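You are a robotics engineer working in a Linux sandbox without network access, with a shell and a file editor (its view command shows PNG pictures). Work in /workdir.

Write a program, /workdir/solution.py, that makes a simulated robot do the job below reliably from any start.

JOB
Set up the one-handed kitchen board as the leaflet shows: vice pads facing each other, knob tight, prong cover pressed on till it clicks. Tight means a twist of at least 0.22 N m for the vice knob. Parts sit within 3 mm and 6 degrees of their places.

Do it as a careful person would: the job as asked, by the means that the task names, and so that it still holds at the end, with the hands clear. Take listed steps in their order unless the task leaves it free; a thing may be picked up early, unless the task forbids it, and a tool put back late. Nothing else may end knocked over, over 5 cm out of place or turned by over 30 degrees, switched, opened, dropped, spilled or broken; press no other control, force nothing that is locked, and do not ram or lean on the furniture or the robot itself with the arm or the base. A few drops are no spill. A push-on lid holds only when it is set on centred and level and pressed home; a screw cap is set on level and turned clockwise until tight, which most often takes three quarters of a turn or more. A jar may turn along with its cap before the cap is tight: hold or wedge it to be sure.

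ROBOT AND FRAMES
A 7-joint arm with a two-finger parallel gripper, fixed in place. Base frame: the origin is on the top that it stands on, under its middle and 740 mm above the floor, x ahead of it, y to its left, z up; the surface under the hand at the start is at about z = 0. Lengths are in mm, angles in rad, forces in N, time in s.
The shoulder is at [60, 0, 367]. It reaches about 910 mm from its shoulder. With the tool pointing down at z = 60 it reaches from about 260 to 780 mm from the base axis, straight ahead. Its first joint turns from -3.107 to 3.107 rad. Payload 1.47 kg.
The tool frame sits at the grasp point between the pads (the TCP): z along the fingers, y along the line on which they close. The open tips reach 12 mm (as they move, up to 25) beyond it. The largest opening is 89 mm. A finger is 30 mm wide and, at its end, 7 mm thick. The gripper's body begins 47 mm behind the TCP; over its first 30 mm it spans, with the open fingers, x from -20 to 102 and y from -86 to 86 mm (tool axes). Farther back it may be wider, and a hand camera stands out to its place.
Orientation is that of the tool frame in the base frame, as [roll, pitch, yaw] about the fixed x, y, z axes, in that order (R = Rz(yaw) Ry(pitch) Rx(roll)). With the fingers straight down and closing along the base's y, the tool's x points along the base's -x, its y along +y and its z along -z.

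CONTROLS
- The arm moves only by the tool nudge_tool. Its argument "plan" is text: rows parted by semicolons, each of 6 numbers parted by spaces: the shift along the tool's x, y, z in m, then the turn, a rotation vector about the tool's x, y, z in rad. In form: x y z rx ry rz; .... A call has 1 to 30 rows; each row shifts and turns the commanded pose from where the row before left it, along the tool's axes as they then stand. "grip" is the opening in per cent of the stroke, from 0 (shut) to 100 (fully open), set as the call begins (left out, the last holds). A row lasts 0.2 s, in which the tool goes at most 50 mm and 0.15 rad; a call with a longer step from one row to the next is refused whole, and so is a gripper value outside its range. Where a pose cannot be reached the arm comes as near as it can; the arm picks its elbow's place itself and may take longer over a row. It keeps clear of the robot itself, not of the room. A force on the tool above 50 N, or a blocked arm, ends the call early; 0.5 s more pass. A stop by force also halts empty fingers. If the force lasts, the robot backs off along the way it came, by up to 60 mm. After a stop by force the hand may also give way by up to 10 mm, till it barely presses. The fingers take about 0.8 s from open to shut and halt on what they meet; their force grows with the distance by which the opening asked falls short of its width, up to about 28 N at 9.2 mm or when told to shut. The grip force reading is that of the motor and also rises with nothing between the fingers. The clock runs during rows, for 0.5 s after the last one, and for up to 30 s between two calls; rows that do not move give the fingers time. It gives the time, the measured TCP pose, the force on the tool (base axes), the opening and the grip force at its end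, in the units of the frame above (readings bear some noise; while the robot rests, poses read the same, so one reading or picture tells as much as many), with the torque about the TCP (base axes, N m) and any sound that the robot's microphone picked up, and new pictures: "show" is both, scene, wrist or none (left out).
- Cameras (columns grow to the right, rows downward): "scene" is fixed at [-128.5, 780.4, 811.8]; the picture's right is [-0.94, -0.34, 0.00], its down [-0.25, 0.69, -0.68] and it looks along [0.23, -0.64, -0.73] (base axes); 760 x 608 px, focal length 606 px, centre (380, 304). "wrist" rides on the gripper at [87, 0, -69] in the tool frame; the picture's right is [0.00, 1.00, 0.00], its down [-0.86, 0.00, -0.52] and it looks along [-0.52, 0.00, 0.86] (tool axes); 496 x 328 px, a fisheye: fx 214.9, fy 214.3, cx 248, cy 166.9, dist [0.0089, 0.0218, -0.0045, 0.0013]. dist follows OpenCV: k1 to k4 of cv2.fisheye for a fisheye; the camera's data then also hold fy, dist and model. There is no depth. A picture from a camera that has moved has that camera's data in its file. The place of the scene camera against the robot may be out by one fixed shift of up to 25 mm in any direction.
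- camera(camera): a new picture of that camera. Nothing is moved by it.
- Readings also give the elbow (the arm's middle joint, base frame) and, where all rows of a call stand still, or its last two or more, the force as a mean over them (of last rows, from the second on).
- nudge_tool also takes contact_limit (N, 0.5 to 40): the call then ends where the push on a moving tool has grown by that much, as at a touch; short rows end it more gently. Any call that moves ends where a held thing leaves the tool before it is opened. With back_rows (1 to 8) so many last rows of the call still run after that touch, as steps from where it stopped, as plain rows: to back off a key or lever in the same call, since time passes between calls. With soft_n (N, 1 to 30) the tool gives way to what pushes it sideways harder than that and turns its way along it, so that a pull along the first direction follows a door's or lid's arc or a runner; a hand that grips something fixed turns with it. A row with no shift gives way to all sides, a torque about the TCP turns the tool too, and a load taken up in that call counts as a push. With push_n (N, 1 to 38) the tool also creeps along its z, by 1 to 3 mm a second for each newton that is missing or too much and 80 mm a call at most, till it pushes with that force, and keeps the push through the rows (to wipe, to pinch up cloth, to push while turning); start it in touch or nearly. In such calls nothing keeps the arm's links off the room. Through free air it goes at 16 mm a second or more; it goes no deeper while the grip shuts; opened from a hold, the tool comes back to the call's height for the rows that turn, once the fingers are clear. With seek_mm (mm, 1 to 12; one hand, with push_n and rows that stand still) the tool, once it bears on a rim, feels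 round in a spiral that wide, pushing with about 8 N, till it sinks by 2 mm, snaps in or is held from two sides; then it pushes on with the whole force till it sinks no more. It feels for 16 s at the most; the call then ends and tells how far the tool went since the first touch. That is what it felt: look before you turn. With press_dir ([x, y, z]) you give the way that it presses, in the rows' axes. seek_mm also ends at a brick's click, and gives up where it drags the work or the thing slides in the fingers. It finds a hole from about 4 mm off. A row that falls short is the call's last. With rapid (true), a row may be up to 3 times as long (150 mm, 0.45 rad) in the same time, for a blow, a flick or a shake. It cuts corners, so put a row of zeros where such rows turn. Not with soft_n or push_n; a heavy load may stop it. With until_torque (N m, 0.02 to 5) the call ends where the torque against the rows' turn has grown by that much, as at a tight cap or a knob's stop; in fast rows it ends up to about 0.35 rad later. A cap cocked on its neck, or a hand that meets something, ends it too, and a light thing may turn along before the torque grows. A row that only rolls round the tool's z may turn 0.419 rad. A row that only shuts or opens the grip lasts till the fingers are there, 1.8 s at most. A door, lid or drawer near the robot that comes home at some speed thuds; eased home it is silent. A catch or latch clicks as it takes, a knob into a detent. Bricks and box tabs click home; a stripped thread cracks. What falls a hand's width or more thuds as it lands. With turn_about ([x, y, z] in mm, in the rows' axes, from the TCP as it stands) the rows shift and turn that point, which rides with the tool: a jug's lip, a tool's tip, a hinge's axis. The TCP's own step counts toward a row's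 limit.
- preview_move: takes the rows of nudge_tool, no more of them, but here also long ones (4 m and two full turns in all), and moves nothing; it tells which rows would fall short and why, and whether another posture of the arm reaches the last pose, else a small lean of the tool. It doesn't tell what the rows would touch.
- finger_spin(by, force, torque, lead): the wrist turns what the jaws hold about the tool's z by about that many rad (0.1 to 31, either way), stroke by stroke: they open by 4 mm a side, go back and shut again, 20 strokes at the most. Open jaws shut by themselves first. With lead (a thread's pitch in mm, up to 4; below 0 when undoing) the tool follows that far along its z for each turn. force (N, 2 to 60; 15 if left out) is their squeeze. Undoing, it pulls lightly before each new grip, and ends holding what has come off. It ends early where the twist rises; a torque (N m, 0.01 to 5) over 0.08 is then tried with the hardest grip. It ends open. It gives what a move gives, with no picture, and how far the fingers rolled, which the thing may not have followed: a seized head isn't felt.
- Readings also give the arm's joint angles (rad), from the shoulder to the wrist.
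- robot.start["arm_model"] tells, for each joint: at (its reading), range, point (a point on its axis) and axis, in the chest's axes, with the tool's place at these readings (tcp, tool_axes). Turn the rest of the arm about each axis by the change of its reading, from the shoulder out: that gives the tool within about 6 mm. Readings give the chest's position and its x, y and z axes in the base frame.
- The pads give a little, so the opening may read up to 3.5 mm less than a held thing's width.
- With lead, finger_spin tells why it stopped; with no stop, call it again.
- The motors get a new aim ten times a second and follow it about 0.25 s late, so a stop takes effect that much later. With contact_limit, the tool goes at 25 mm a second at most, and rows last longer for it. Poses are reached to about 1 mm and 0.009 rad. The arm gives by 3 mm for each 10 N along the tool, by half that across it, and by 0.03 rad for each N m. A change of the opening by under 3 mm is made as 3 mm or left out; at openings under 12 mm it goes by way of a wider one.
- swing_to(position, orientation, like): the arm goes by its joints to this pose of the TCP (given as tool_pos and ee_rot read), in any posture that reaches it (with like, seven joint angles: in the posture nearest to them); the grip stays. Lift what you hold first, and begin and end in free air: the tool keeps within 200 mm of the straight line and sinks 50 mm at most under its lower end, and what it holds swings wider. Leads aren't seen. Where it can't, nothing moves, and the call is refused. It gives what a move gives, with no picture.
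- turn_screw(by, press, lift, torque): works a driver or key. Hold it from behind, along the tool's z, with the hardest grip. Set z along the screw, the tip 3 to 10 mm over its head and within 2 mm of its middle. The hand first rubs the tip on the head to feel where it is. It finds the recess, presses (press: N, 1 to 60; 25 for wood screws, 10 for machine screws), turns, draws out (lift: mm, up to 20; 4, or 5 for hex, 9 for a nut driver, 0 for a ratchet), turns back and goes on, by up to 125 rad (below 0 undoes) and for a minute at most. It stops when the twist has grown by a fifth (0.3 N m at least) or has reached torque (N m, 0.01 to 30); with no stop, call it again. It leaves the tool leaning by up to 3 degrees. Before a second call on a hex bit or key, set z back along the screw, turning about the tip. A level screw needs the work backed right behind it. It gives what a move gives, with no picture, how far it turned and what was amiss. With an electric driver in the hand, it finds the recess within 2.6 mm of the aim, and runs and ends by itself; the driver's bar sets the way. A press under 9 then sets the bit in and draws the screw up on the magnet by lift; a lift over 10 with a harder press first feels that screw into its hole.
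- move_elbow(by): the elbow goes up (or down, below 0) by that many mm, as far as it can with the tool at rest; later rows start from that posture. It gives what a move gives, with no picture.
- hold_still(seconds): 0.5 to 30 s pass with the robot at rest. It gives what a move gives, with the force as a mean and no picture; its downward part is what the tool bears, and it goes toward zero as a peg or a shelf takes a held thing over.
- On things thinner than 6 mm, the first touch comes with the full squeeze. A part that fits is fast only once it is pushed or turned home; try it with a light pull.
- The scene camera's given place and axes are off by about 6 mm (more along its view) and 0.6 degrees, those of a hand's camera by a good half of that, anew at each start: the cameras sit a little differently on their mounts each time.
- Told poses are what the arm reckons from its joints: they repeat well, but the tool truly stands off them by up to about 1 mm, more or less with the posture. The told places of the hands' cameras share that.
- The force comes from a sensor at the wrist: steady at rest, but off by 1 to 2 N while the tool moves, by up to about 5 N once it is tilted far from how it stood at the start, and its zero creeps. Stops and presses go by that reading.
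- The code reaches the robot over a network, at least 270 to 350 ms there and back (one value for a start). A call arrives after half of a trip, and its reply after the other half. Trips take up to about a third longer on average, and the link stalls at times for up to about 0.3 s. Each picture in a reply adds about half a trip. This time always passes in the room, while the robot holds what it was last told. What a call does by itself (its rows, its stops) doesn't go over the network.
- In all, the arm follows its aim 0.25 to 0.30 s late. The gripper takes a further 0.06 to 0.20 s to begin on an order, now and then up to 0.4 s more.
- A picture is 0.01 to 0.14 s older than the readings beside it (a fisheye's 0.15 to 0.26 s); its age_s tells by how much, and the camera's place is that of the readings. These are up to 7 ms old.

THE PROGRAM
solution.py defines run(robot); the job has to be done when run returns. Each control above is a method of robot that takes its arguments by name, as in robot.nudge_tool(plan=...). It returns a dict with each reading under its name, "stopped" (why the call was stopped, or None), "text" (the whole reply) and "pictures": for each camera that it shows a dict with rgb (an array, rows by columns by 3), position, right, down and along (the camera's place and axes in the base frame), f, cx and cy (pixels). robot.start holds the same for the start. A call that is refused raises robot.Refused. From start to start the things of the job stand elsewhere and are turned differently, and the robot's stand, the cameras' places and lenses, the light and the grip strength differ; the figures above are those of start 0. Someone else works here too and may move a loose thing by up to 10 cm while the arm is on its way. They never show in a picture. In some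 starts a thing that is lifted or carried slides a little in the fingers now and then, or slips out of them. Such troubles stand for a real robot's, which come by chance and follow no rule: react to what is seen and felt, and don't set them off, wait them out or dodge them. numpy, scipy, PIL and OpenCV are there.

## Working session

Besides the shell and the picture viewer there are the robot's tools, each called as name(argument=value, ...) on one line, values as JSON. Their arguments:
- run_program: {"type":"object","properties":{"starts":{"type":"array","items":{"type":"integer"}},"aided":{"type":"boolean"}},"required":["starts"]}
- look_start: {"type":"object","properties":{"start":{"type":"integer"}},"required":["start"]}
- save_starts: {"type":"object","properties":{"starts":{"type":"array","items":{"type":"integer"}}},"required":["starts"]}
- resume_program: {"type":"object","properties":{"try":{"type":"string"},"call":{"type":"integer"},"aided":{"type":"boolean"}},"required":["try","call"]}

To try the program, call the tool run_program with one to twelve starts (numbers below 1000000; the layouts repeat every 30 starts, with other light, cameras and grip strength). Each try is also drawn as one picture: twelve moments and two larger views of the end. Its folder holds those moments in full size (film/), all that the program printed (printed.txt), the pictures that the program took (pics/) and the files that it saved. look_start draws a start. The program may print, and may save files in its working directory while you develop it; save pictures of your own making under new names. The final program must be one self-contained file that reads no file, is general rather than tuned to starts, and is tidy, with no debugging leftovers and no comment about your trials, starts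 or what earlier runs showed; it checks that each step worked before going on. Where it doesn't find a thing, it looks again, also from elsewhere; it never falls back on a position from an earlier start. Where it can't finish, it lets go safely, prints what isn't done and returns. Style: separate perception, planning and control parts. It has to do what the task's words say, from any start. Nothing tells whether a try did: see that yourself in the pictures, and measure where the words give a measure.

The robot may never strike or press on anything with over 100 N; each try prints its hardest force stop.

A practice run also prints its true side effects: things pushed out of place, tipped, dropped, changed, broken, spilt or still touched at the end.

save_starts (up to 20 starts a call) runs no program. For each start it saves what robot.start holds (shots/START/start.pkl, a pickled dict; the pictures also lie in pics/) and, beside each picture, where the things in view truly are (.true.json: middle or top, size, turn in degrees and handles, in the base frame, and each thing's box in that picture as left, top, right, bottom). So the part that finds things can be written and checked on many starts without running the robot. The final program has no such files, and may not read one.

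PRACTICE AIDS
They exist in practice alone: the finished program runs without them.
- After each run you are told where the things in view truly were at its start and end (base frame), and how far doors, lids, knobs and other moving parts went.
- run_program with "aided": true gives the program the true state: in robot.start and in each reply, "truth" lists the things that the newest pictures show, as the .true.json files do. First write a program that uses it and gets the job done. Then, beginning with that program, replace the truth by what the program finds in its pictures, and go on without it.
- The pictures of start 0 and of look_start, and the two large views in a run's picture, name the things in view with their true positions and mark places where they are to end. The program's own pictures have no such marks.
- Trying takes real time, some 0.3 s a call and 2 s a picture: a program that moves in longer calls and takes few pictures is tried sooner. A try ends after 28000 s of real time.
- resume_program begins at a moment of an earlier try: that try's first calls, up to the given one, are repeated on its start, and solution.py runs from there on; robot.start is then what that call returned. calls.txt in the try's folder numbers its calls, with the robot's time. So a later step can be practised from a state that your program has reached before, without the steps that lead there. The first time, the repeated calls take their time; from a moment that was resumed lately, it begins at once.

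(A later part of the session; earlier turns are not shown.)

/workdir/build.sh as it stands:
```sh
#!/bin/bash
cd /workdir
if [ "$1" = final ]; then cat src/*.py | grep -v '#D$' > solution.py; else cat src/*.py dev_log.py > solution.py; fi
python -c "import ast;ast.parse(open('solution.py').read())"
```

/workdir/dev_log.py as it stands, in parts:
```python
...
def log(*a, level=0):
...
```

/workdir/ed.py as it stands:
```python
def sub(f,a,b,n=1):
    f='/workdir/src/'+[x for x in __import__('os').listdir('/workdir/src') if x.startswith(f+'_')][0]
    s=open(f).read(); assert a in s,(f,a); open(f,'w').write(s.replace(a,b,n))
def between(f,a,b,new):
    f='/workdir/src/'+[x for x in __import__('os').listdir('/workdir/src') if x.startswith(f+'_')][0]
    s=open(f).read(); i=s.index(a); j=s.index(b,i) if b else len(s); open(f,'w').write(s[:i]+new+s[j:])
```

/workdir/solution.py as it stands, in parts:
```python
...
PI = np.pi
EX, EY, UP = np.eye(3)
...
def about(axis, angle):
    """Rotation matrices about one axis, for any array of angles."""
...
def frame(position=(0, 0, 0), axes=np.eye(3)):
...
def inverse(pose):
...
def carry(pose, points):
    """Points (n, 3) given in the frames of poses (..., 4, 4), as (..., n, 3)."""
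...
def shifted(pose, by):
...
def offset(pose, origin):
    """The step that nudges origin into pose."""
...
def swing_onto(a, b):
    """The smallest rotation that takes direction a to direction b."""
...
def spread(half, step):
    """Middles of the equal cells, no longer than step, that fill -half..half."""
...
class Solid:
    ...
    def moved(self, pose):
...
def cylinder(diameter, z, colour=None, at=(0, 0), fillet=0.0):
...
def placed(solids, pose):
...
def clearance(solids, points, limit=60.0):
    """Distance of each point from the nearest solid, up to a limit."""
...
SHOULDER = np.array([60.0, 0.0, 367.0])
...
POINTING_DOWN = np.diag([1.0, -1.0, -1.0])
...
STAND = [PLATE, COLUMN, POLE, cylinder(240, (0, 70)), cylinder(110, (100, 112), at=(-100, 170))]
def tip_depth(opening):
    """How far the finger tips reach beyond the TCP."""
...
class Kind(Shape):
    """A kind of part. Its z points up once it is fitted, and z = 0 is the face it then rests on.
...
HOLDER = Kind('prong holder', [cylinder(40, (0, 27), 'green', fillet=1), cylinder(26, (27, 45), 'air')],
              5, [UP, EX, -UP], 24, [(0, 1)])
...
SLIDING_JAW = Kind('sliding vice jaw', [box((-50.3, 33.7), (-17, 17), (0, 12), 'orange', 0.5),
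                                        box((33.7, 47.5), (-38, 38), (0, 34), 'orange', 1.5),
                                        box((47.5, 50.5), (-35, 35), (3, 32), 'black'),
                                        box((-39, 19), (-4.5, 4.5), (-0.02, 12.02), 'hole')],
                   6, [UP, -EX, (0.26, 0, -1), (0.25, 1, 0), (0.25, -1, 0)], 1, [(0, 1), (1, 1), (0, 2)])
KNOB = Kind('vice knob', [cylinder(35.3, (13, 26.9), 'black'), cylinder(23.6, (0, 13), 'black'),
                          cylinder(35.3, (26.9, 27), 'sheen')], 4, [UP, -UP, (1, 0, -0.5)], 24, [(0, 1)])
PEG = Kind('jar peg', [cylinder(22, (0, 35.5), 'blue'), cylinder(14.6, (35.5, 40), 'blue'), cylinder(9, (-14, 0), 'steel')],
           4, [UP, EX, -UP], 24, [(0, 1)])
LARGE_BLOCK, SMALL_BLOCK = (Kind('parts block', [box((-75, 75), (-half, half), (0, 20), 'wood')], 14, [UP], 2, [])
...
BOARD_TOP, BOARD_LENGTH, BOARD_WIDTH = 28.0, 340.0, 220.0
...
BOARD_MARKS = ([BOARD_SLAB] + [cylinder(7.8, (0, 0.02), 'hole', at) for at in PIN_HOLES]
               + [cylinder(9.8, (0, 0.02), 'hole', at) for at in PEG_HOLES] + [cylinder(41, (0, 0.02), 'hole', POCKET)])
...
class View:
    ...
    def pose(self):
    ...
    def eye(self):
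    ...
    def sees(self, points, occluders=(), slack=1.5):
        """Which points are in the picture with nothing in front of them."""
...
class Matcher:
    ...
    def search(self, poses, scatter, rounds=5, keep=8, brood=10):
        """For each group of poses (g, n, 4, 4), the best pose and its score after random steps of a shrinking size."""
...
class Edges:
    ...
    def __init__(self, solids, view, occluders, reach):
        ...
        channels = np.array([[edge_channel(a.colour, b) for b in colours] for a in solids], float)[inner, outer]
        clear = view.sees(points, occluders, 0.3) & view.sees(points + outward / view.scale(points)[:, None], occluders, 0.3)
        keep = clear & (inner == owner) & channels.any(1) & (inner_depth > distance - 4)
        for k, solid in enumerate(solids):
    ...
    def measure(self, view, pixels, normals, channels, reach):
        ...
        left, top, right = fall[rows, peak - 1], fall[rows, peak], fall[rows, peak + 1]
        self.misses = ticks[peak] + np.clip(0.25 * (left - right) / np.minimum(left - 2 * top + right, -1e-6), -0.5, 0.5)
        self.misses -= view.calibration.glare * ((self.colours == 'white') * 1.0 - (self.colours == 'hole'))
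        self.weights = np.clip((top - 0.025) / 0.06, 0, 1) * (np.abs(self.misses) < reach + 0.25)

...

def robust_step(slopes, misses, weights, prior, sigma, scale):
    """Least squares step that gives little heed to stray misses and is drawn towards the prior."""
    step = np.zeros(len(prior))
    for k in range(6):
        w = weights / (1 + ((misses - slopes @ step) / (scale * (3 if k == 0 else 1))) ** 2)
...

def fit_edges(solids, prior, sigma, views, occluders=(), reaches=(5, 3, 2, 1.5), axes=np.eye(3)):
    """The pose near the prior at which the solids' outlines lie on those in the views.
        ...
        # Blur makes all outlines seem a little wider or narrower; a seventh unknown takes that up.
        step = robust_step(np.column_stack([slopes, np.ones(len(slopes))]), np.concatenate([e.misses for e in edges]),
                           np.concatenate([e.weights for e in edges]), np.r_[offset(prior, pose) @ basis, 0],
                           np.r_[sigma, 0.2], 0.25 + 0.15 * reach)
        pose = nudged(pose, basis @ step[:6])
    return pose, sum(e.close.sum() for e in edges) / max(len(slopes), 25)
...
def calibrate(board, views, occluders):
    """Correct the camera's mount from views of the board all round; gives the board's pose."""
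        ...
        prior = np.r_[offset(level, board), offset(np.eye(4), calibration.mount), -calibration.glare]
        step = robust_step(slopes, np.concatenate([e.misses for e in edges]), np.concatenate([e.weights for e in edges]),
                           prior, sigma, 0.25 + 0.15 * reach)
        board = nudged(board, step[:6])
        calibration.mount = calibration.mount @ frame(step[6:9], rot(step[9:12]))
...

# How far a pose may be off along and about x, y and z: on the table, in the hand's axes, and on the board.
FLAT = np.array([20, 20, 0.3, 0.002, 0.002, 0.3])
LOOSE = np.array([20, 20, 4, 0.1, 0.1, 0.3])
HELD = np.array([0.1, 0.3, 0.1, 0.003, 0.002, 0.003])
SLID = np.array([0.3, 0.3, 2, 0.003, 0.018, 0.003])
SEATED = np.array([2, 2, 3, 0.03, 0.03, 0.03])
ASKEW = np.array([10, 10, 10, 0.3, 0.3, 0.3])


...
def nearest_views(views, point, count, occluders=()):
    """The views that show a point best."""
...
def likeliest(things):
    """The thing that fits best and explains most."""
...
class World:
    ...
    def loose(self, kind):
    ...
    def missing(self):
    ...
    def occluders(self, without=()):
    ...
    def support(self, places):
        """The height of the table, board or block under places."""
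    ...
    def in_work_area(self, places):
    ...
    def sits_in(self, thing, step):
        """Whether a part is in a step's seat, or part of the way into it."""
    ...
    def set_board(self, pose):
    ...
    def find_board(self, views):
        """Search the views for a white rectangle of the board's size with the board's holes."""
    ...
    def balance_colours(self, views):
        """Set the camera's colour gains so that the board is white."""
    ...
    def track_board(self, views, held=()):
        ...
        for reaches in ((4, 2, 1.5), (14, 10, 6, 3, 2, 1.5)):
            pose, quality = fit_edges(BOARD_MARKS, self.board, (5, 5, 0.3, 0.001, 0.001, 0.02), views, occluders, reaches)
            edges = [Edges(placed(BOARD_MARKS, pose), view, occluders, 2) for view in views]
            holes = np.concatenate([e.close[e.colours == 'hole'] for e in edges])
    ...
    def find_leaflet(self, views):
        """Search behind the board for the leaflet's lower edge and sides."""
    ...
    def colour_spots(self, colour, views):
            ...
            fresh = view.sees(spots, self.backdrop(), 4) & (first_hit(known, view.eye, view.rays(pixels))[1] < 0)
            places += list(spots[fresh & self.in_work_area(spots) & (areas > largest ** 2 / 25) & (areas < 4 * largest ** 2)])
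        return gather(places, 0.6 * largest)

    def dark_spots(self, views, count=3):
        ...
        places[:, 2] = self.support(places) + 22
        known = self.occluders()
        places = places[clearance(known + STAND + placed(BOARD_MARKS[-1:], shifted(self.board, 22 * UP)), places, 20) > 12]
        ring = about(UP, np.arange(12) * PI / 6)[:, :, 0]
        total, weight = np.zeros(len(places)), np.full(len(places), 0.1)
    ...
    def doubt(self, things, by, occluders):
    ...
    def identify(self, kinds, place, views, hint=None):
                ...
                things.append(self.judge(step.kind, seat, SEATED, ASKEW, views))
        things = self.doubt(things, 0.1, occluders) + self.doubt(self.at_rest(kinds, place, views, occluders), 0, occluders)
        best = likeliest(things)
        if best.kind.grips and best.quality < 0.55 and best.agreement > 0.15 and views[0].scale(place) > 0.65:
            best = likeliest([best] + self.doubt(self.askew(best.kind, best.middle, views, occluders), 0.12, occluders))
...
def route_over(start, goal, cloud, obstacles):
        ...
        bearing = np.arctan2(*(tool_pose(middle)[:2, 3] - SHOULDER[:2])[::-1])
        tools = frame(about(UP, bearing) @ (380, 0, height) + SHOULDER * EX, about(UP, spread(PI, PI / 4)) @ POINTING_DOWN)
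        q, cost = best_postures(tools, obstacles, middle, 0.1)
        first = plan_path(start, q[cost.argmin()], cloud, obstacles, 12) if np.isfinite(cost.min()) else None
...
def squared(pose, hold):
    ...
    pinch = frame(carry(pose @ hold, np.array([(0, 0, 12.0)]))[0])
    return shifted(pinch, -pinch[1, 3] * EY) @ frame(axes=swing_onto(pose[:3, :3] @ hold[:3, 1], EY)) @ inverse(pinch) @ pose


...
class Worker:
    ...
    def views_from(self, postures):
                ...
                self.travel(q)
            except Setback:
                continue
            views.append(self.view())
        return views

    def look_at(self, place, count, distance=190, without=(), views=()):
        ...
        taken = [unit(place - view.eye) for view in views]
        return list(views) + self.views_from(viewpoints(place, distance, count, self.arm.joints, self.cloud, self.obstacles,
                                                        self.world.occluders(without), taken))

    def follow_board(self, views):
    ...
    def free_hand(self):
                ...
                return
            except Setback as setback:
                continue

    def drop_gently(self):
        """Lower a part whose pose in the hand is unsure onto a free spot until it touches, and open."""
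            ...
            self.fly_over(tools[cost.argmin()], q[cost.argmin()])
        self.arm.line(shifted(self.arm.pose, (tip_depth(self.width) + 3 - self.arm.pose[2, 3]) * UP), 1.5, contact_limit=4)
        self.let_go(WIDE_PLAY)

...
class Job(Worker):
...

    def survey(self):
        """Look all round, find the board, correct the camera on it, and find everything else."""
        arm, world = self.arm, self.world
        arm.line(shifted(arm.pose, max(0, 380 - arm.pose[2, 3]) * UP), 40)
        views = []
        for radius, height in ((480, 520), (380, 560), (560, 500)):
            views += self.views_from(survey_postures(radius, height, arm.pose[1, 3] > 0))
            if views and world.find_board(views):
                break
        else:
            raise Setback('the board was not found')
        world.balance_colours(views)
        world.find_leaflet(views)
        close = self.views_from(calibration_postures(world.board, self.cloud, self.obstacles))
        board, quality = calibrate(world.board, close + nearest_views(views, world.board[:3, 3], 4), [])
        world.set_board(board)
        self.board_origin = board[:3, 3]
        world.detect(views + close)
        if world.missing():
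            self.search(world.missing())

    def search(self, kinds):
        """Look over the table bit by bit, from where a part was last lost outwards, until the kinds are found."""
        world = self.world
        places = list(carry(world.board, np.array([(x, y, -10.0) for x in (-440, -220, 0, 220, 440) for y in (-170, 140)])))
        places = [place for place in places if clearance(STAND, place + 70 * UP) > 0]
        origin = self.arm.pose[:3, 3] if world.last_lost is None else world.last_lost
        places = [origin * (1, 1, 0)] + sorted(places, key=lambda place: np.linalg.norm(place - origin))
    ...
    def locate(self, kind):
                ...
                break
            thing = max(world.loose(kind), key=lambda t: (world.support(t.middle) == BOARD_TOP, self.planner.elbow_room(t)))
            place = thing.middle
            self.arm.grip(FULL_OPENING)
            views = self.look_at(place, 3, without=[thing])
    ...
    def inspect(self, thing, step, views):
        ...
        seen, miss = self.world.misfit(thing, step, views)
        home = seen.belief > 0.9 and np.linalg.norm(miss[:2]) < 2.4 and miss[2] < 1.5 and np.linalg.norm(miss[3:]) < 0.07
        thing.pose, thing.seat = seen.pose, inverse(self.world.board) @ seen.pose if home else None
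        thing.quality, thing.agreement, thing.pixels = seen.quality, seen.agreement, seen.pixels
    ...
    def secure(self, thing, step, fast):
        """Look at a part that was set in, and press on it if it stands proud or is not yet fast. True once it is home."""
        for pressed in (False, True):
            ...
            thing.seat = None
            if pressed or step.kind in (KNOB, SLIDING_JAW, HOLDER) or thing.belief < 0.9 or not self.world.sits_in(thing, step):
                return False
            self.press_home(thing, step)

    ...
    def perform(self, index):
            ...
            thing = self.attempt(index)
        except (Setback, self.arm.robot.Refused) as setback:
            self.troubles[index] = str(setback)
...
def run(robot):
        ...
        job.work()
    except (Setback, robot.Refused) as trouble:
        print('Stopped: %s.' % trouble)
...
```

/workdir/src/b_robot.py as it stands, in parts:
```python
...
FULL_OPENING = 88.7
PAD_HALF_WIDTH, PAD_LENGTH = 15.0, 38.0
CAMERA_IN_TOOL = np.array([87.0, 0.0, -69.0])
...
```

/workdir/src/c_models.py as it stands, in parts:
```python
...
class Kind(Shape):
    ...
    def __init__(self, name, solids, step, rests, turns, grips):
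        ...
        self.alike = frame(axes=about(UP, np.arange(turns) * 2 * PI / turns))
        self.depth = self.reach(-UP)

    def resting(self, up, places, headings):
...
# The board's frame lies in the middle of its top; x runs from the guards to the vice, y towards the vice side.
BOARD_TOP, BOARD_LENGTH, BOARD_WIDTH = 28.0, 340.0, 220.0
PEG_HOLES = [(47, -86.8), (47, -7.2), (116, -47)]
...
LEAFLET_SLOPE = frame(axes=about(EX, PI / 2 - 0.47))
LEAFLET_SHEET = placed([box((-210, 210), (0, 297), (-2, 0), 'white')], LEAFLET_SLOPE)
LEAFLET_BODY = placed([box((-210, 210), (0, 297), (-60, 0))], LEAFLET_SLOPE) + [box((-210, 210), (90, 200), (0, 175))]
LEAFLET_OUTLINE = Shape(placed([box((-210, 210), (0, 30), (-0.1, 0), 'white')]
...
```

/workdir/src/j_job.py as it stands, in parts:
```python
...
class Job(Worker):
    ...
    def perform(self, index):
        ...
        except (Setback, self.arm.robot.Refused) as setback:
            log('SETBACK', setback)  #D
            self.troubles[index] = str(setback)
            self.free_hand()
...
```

```bash
cd /workdir && python - <<'E'
from ed import *
sub('c',"""PEG = Kind('jar peg', [cylinder(22, (0, 35.5), 'blue'), cylinder(14.6, (35.5, 40), 'blue'), cylinder(9, (-14, 0), 'steel')],
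           4, [UP, EX, -UP], 24, [(0, 1)])""","""PEG = Kind('jar peg', [cylinder(22, (0, 35.5), 'blue'), cylinder(14.6, (35.5, 40), 'blue'),
                       cylinder(9, (-14, 0), 'steel')], 4, [UP, EX, -UP], 24, [(0, 1)])""")
sub('d',"""        clear = view.sees(points, occluders, 0.3) & view.sees(points + outward / view.scale(points)[:, None], occluders, 0.3)
""","""        beside = points + outward / view.scale(points)[:, None]
        clear = view.sees(points, occluders, 0.3) & view.sees(beside, occluders, 0.3)
""")
sub('d',"""        self.misses = ticks[peak] + np.clip(0.25 * (left - right) / np.minimum(left - 2 * top + right, -1e-6), -0.5, 0.5)
""","""        curvature = np.minimum(left - 2 * top + right, -1e-6)
        self.misses = ticks[peak] + np.clip(0.25 * (left - right) / curvature, -0.5, 0.5)
""")
sub('d',"""        step = robust_step(slopes, np.concatenate([e.misses for e in edges]), np.concatenate([e.weights for e in edges]),
                           prior, sigma, 0.25 + 0.15 * reach)
""","""        step = robust_step(slopes, edges, prior, sigma, reach)
""")
sub('d',"""        step = robust_step(np.column_stack([slopes, np.ones(len(slopes))]), np.concatenate([e.misses for e in edges]),
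                           np.concatenate([e.weights for e in edges]), np.r_[offset(prior, pose) @ basis, 0],
                           np.r_[sigma, 0.2], 0.25 + 0.15 * reach)
""","""        step = robust_step(np.column_stack([slopes, np.ones(len(slopes))]), edges,
                           np.r_[offset(prior, pose) @ basis, 0], np.r_[sigma, 0.2], reach)
""")
sub('d',"""def robust_step(slopes, misses, weights, prior, sigma, scale):
    \"\"\"Least squares step that gives little heed to stray misses and is drawn towards the prior.\"\"\"
    step = np.zeros(len(prior))
""","""def robust_step(slopes, edges, prior, sigma, reach):
    \"\"\"Least squares step that gives little heed to stray misses and is drawn towards the prior.\"\"\"
    misses, weights = np.concatenate([e.misses for e in edges]), np.concatenate([e.weights for e in edges])
    step, scale = np.zeros(len(prior)), 0.25 + 0.15 * reach
""")
sub('e',"""            pose, quality = fit_edges(BOARD_MARKS, self.board, (5, 5, 0.3, 0.001, 0.001, 0.02), views, occluders, reaches)
""","""            pose, quality = fit_edges(BOARD_MARKS, self.board, TRACKED, views, occluders, reaches)
""")
sub('e',"""# How far a pose may be off along and about x, y and z: on the table, in the hand's axes, and on the board.
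FLAT = np.array([20, 20, 0.3, 0.002, 0.002, 0.3])
LOOSE = np.array([20, 20, 4, 0.1, 0.1, 0.3])
HELD = np.array([0.1, 0.3, 0.1, 0.003, 0.002, 0.003])
SLID = np.array([0.3, 0.3, 2, 0.003, 0.018, 0.003])
SEATED = np.array([2, 2, 3, 0.03, 0.03, 0.03])
ASKEW = np.array([10, 10, 10, 0.3, 0.3, 0.3])
""","""# How far a pose may be off along and about x, y and z.
FLAT = np.array([20, 20, 0.3, 0.002, 0.002, 0.3])      # lying level on its support
LOOSE = np.array([20, 20, 4, 0.1, 0.1, 0.3])           # lying a little tilted
ASKEW = np.array([10, 10, 10, 0.3, 0.3, 0.3])          # lying in any way
SEATED = np.array([2, 2, 3, 0.03, 0.03, 0.03])         # in its seat on the board
HELD = np.array([0.1, 0.3, 0.1, 0.003, 0.002, 0.003])  # fast in the fingers; y is the closing axis
SLID = np.array([0.3, 0.3, 2, 0.003, 0.018, 0.003])    # slid along z between the pads
TRACKED = np.array([5, 5, 0.3, 0.001, 0.001, 0.02])    # the board since it was last seen
""")
sub('e',"""            places += list(spots[fresh & self.in_work_area(spots) & (areas > largest ** 2 / 25) & (areas < 4 * largest ** 2)])
""","""            sized = (areas > largest ** 2 / 25) & (areas < 4 * largest ** 2)
            places += list(spots[fresh & sized & self.in_work_area(spots)])
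""")
sub('e',"""        known = self.occluders()
        places = places[clearance(known + STAND + placed(BOARD_MARKS[-1:], shifted(self.board, 22 * UP)), places, 20) > 12]
""","""        known, pocket = self.occluders(), BOARD_MARKS[-1].moved(shifted(self.board, 22 * UP))
        places = places[clearance(known + STAND + [pocket], places, 20) > 12]
""")
sub('e',"""        things = self.doubt(things, 0.1, occluders) + self.doubt(self.at_rest(kinds, place, views, occluders), 0, occluders)
        best = likeliest(things)
""","""        resting = self.at_rest(kinds, place, views, occluders)
        best = likeliest(self.doubt(things, 0.1, occluders) + self.doubt(resting, 0, occluders))
""")
sub('f',"""        tools = frame(about(UP, bearing) @ (380, 0, height) + SHOULDER * EX, about(UP, spread(PI, PI / 4)) @ POINTING_DOWN)
""","""        place = about(UP, bearing) @ (380, 0, height) + SHOULDER * EX
        tools = frame(place, about(UP, spread(PI, PI / 4)) @ POINTING_DOWN)
""")
sub('g',"""    return shifted(pinch, -pinch[1, 3] * EY) @ frame(axes=swing_onto(pose[:3, :3] @ hold[:3, 1], EY)) @ inverse(pinch) @ pose
""","""    turn = frame(axes=swing_onto(pose[:3, :3] @ hold[:3, 1], EY))
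    return shifted(pinch, -pinch[1, 3] * EY) @ turn @ inverse(pinch) @ pose
""")
sub('i',"""        return list(views) + self.views_from(viewpoints(place, distance, count, self.arm.joints, self.cloud, self.obstacles,
                                                        self.world.occluders(without), taken))
""","""        postures = viewpoints(place, distance, count, self.arm.joints, self.cloud, self.obstacles,
                              self.world.occluders(without), taken)
        return list(views) + self.views_from(postures)
""")
sub('i',"""        self.arm.line(shifted(self.arm.pose, (tip_depth(self.width) + 3 - self.arm.pose[2, 3]) * UP), 1.5, contact_limit=4)
""","""        lowest = shifted(self.arm.pose, (tip_depth(self.width) + 3 - self.arm.pose[2, 3]) * UP)
        self.arm.line(lowest, 1.5, contact_limit=4)
""")
sub('j',"""        places = list(carry(world.board, np.array([(x, y, -10.0) for x in (-440, -220, 0, 220, 440) for y in (-170, 140)])))
        places = [place for place in places if clearance(STAND, place + 70 * UP) > 0]
""","""        grid = np.array([(x, y, -10.0) for x in (-440, -220, 0, 220, 440) for y in (-170, 140)])
        places = [place for place in carry(world.board, grid) if clearance(STAND, place + 70 * UP) > 0]
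""")
sub('j',"""            thing = max(world.loose(kind), key=lambda t: (world.support(t.middle) == BOARD_TOP, self.planner.elbow_room(t)))
""","""            thing = max(world.loose(kind),
                        key=lambda t: (world.support(t.middle) == BOARD_TOP, self.planner.elbow_room(t)))
""")
sub('j',"""        home = seen.belief > 0.9 and np.linalg.norm(miss[:2]) < 2.4 and miss[2] < 1.5 and np.linalg.norm(miss[3:]) < 0.07
""","""        aside, proud, turn = np.linalg.norm(miss[:2]), miss[2], np.linalg.norm(miss[3:])
        home = seen.belief > 0.9 and aside < 2.4 and proud < 1.5 and turn < 0.07
""")
sub('j',"""Look at a part that was set in, and press on it if it stands proud or is not yet fast. True once it is home.""","""Look at a part that was set in, and press on it if it stands proud or is not fast. True once it is home.""")
sub('j',"""            if pressed or step.kind in (KNOB, SLIDING_JAW, HOLDER) or thing.belief < 0.9 or not self.world.sits_in(thing, step):
                return False
""","""            may_press = step.kind not in (KNOB, SLIDING_JAW, HOLDER) and self.world.sits_in(thing, step)
            if pressed or not may_press or thing.belief < 0.9:
                return False
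""")
sub('i',"""            except Setback as setback:
                log('   free_hand:', setback)  #D
                continue
""","""            except Setback:
                log('   free_hand:', __import__('sys').exc_info()[1])  #D
                continue
""")
sub('j',"""            except Setback as setback:
                log('SETBACK in check', setback)  #D
                continue
""","""            except Setback:
                log('SETBACK in check', __import__('sys').exc_info()[1])  #D
                continue
""")
E
./build.sh final; awk 'length>120{print FILENAME": "FNR": "length": "$0}' solution.py
cat > lint.py <<'E'
import ast,sys,builtins,re,collections
s=open('solution.py').read(); t=ast.parse(s)
defined=collections.Counter(); used=collections.Counter()
for n in ast.walk(t):
    if isinstance(n,(ast.FunctionDef,ast.ClassDef)): defined[n.name]+=1
    elif isinstance(n,ast.Name): (defined if isinstance(n.ctx,ast.Store) else used)[n.id]+=1
    elif isinstance(n,ast.Attribute): (defined if isinstance(n.ctx,ast.Store) else used)['.'+n.attr]+=1
    elif isinstance(n,ast.arg): defined[n.arg]+=1
    elif isinstance(n,ast.alias): defined[n.asname or n.name]+=1
    elif isinstance(n,ast.ExceptHandler) and n.name: defined[n.name]+=1
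print('unused',[k for k in defined if not used[k] and not used['.'+k]])
print('undefined',[k for k in used if k[0]!='.' and not defined[k] and not hasattr(builtins,k)])
for f in ast.walk(t):
    if isinstance(f,ast.FunctionDef):
        st={n.id for n in ast.walk(f) if isinstance(n,ast.Name) and isinstance(n.ctx,ast.Store)}|{a.arg for a in f.args.args}
        ld={n.id for n in ast.walk(f) if isinstance(n,ast.Name) and isinstance(n.ctx,ast.Load)}
        u=st-ld-{'_','self'}
        if u: print(f.name,u)
E
python lint.py; grep -n "log(\|show(\|watch\|open(" solution.py
```

```text
unused ['LEAFLET_SHEET', 'PAD_LENGTH', 'BOARD_LENGTH', '_', '.depth']
undefined []
survey {'quality'}
599:        contrast = np.log((self.value + 0.03) / (ground + 0.03))
998:            grey = np.log(view.value + 0.03)
1373:    # A part that points end-on at the camera cannot be watched in the hand.
```

```bash
cd /workdir && python - <<'E'
from ed import *
sub('c',"""LEAFLET_SHEET = placed([box((-210, 210), (0, 297), (-2, 0), 'white')], LEAFLET_SLOPE)
""","")
sub('b',"PAD_HALF_WIDTH, PAD_LENGTH = 15.0, 38.0","PAD_HALF_WIDTH = 15.0")
sub('c',"BOARD_TOP, BOARD_LENGTH, BOARD_WIDTH = 28.0, 340.0, 220.0","BOARD_TOP, BOARD_WIDTH = 28.0, 220.0")
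sub('c',"""        self.depth = self.reach(-UP)
""","")
E
grep -h calibrated runs/02[3-8]*/log0.txt | cut -c1-120; grep -n "LEAFLET_SHEET\|\.depth\|PAD_LENGTH" *.py | head
```

```text
  50    90  19 calibrated 8 0.9833304141883297 [239.854  89.973  27.858] [ 1.297  1.461 -5.665  0.001  0.    -0.004]
  50    87  19 calibrated 8 0.9901108780341624 [289.738  39.948  26.976] [ 0.509  0.473 -1.186  0.005  0.001 -0.003]
  49    92  19 calibrated 8 0.9608072899702541 [238.807  39.694  27.194] [-1.847  1.068 -8.005 -0.    -0.001  0.003]
  51    92  19 calibrated 8 0.9948578342407743 [339.637 -70.635  28.07 ] [-1.    -0.808 -3.468 -0.001 -0.001  0.   ]
  48    85  19 calibrated 8 0.993491124260355 [289.94   89.937  27.721] [-0.608 -0.06   4.834 -0.001 -0.01  -0.002]
  50    90  19 calibrated 8 0.9710942692990041 [240.113  39.813  28.093] [-0.263 -3.776 -1.187 -0.002  0.004 -0.005]
  47    85  19 calibrated 8 0.991304347826087 [ 289.902 -110.218   27.757] [ 1.467  2.302  3.374 -0.005  0.004 -0.001]
  49    87  19 calibrated 8 0.9970896391152503 [ 289.996 -290.141   28.485] [ 1.529 -1.1    1.645 -0.004  0.005  0.003]
  49    89  19 calibrated 8 0.9919401266551525 [291.096  90.46   28.025] [ 3.021 -4.278  1.572 -0.005  0.01   0.   ]
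  50    93  19 calibrated 8 0.9952465834818776 [289.745 189.356  28.089] [ 5.376 -0.375  1.774 -0.001 -0.002  0.005]
  48    94  19 calibrated 8 0.9940880874963051 [409.621  70.99   28.183] [-4.379 -0.091 -2.449  0.002  0.001 -0.009]
  49    90  19 calibrated 8 0.9914655679811654 [ 268.502 -141.457   27.872] [ 0.755 -1.318  4.751 -0.001 -0.002 -0.002]
  46    90  19 calibrated 8 0.9949383106611832 [289.469 138.966  27.378] [ 0.651  1.263 -8.637 -0.001 -0.002  0.005]
  50    87  19 calibrated 8 0.9888136591109803 [289.781  89.902  27.732] [ 2.482  0.608  1.691 -0.007  0.005 -0.004]
  49    89  19 calibrated 8 0.994128009395185 [289.911 189.62   28.06 ] [ 1.894 -0.743  3.456 -0.001  0.003 -0.004]
  50    92  19 calibrated 8 0.9905437352245863 [289.835  89.871  27.652] [ 0.134 -1.109  2.754 -0.003  0.    -0.003]
  50    92  19 calibrated 8 0.9927316777710479 [ 268.968 -141.348   28.312] [ 1.543 -3.835 -5.935 -0.006  0.    -0.007]
  48    88  19 calibrated 8 0.9892077905876189 [239.804 140.04   28.208] [-1.119  1.506 -3.005  0.    -0.    -0.002]
  54    93  19 calibrated 8 0.9929856663616956 [ 198.21  -211.995   27.354] [-3.842  1.734 -0.297 -0.004 -0.002 -0.003]
  51    89  19 calibrated 8 0.9893396505774356 [290.011  39.804  27.173] [-2.907  0.179  4.205  0.001  0.004 -0.003]
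  49    87  19 calibrated 8 0.9919261822376009 [291.161  90.441  28.618] [ 3.279 -4.108  1.113 -0.005  0.009  0.   ]
  48    92  19 calibrated 8 0.9946236559139785 [289.531 139.051  27.597] [ 0.225  1.401 -8.891 -0.    -0.002  0.005]
  49    85  19 calibrated 8 0.9888235294117647 [289.765  90.027  27.962] [ 2.489  0.812  1.552 -0.007  0.005 -0.004]
  49    86  19 calibrated 8 0.996186564975066 [289.811 189.542  28.406] [ 1.951 -0.91   3.233 -0.001  0.002 -0.005]
  50    90  19 calibrated 8 0.9917525773195877 [289.87   89.946  27.566] [-0.016 -1.132  2.774 -0.002  0.001 -0.003]
  49    87  19 calibrated 8 0.9934737466627114 [290.236  89.734  28.175] [ 0.831 -0.477 -1.31  -0.008  0.001 -0.002]
  50    92  19 calibrated 8 0.9921488804885141 [289.987  90.072  27.943] [-3.979 -4.59  -0.093 -0.001  0.001  0.006]
  51    91  19 calibrated 8 0.9924379915305506 [ 268.939 -141.192   28.136] [ 1.471 -3.932 -5.914 -0.006  0.    -0.007]
  50    91  19 calibrated 8 0.9917840375586855 [289.687  90.228  27.787] [ 0.242 -2.363  2.671 -0.002 -0.005 -0.003]
  48    88  19 calibrated 8 0.9881268334654407 [239.832 139.88   28.03 ] [-1.167  1.443 -2.813  0.    -0.    -0.002]
  48    87  19 calibrated 8 0.9916839916839917 [289.425  39.9    27.737] [-1.565 -3.162  0.318 -0.     0.001 -0.001]
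solution.py:242:PAD_HALF_WIDTH, PAD_LENGTH = 15.0, 38.0
solution.py:377:        self.depth = self.reach(-UP)
solution.py:445:LEAFLET_SHEET = placed([box((-210, 210), (0, 297), (-2, 0), 'white')], LEAFLET_SLOPE)
```

```bash
cd /workdir && python - <<'E'
from ed import *
between('j',"    def survey(self):","    def search(self, kinds):",'''    def survey(self):
        """Look all round, find the board, correct the camera on it, and find everything else."""
        arm, world = self.arm, self.world
        arm.line(shifted(arm.pose, max(0, 380 - arm.pose[2, 3]) * UP), 40)
        views = []
        for radius, height in ((480, 520), (380, 560), (560, 500)):
            views += self.views_from(survey_postures(radius, height, arm.pose[1, 3] > 0))
            if not (views and world.find_board(views)):
                continue
            world.balance_colours(views)
            world.find_leaflet(views)
            close = self.views_from(calibration_postures(world.board, self.cloud, self.obstacles))
            board, quality = calibrate(world.board, close + nearest_views(views, world.board[:3, 3], 4), [])
            log('calibrated', len(close), quality, board[:3, 3], offset(world.calibration.mount, np.eye(4)))  #D
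            if quality > 0.6:
                break
        else:
            raise Setback('the board was not found')
        world.set_board(board)
        self.board_origin = board[:3, 3]
        world.detect(views + close)
        if world.missing():
            self.search(world.missing())

''')
sub('j',"except (Setback, self.arm.robot.Refused) as setback:","except (Setback, ValueError, self.arm.robot.Refused) as setback:")
sub('j',"            log('SETBACK', setback)  #D\n","            log('SETBACK', setback, __import__('traceback').format_exc() if isinstance(setback, ValueError) else '')  #D\n")
sub('j',"except (Setback, robot.Refused) as trouble:","except (Setback, ValueError, robot.Refused) as trouble:")
E
./build.sh final; python lint.py; awk 'length>120{print FILENAME": "FNR": "length": "$0}' solution.py; ./build.sh
```

```text
unused ['_']
undefined []
```

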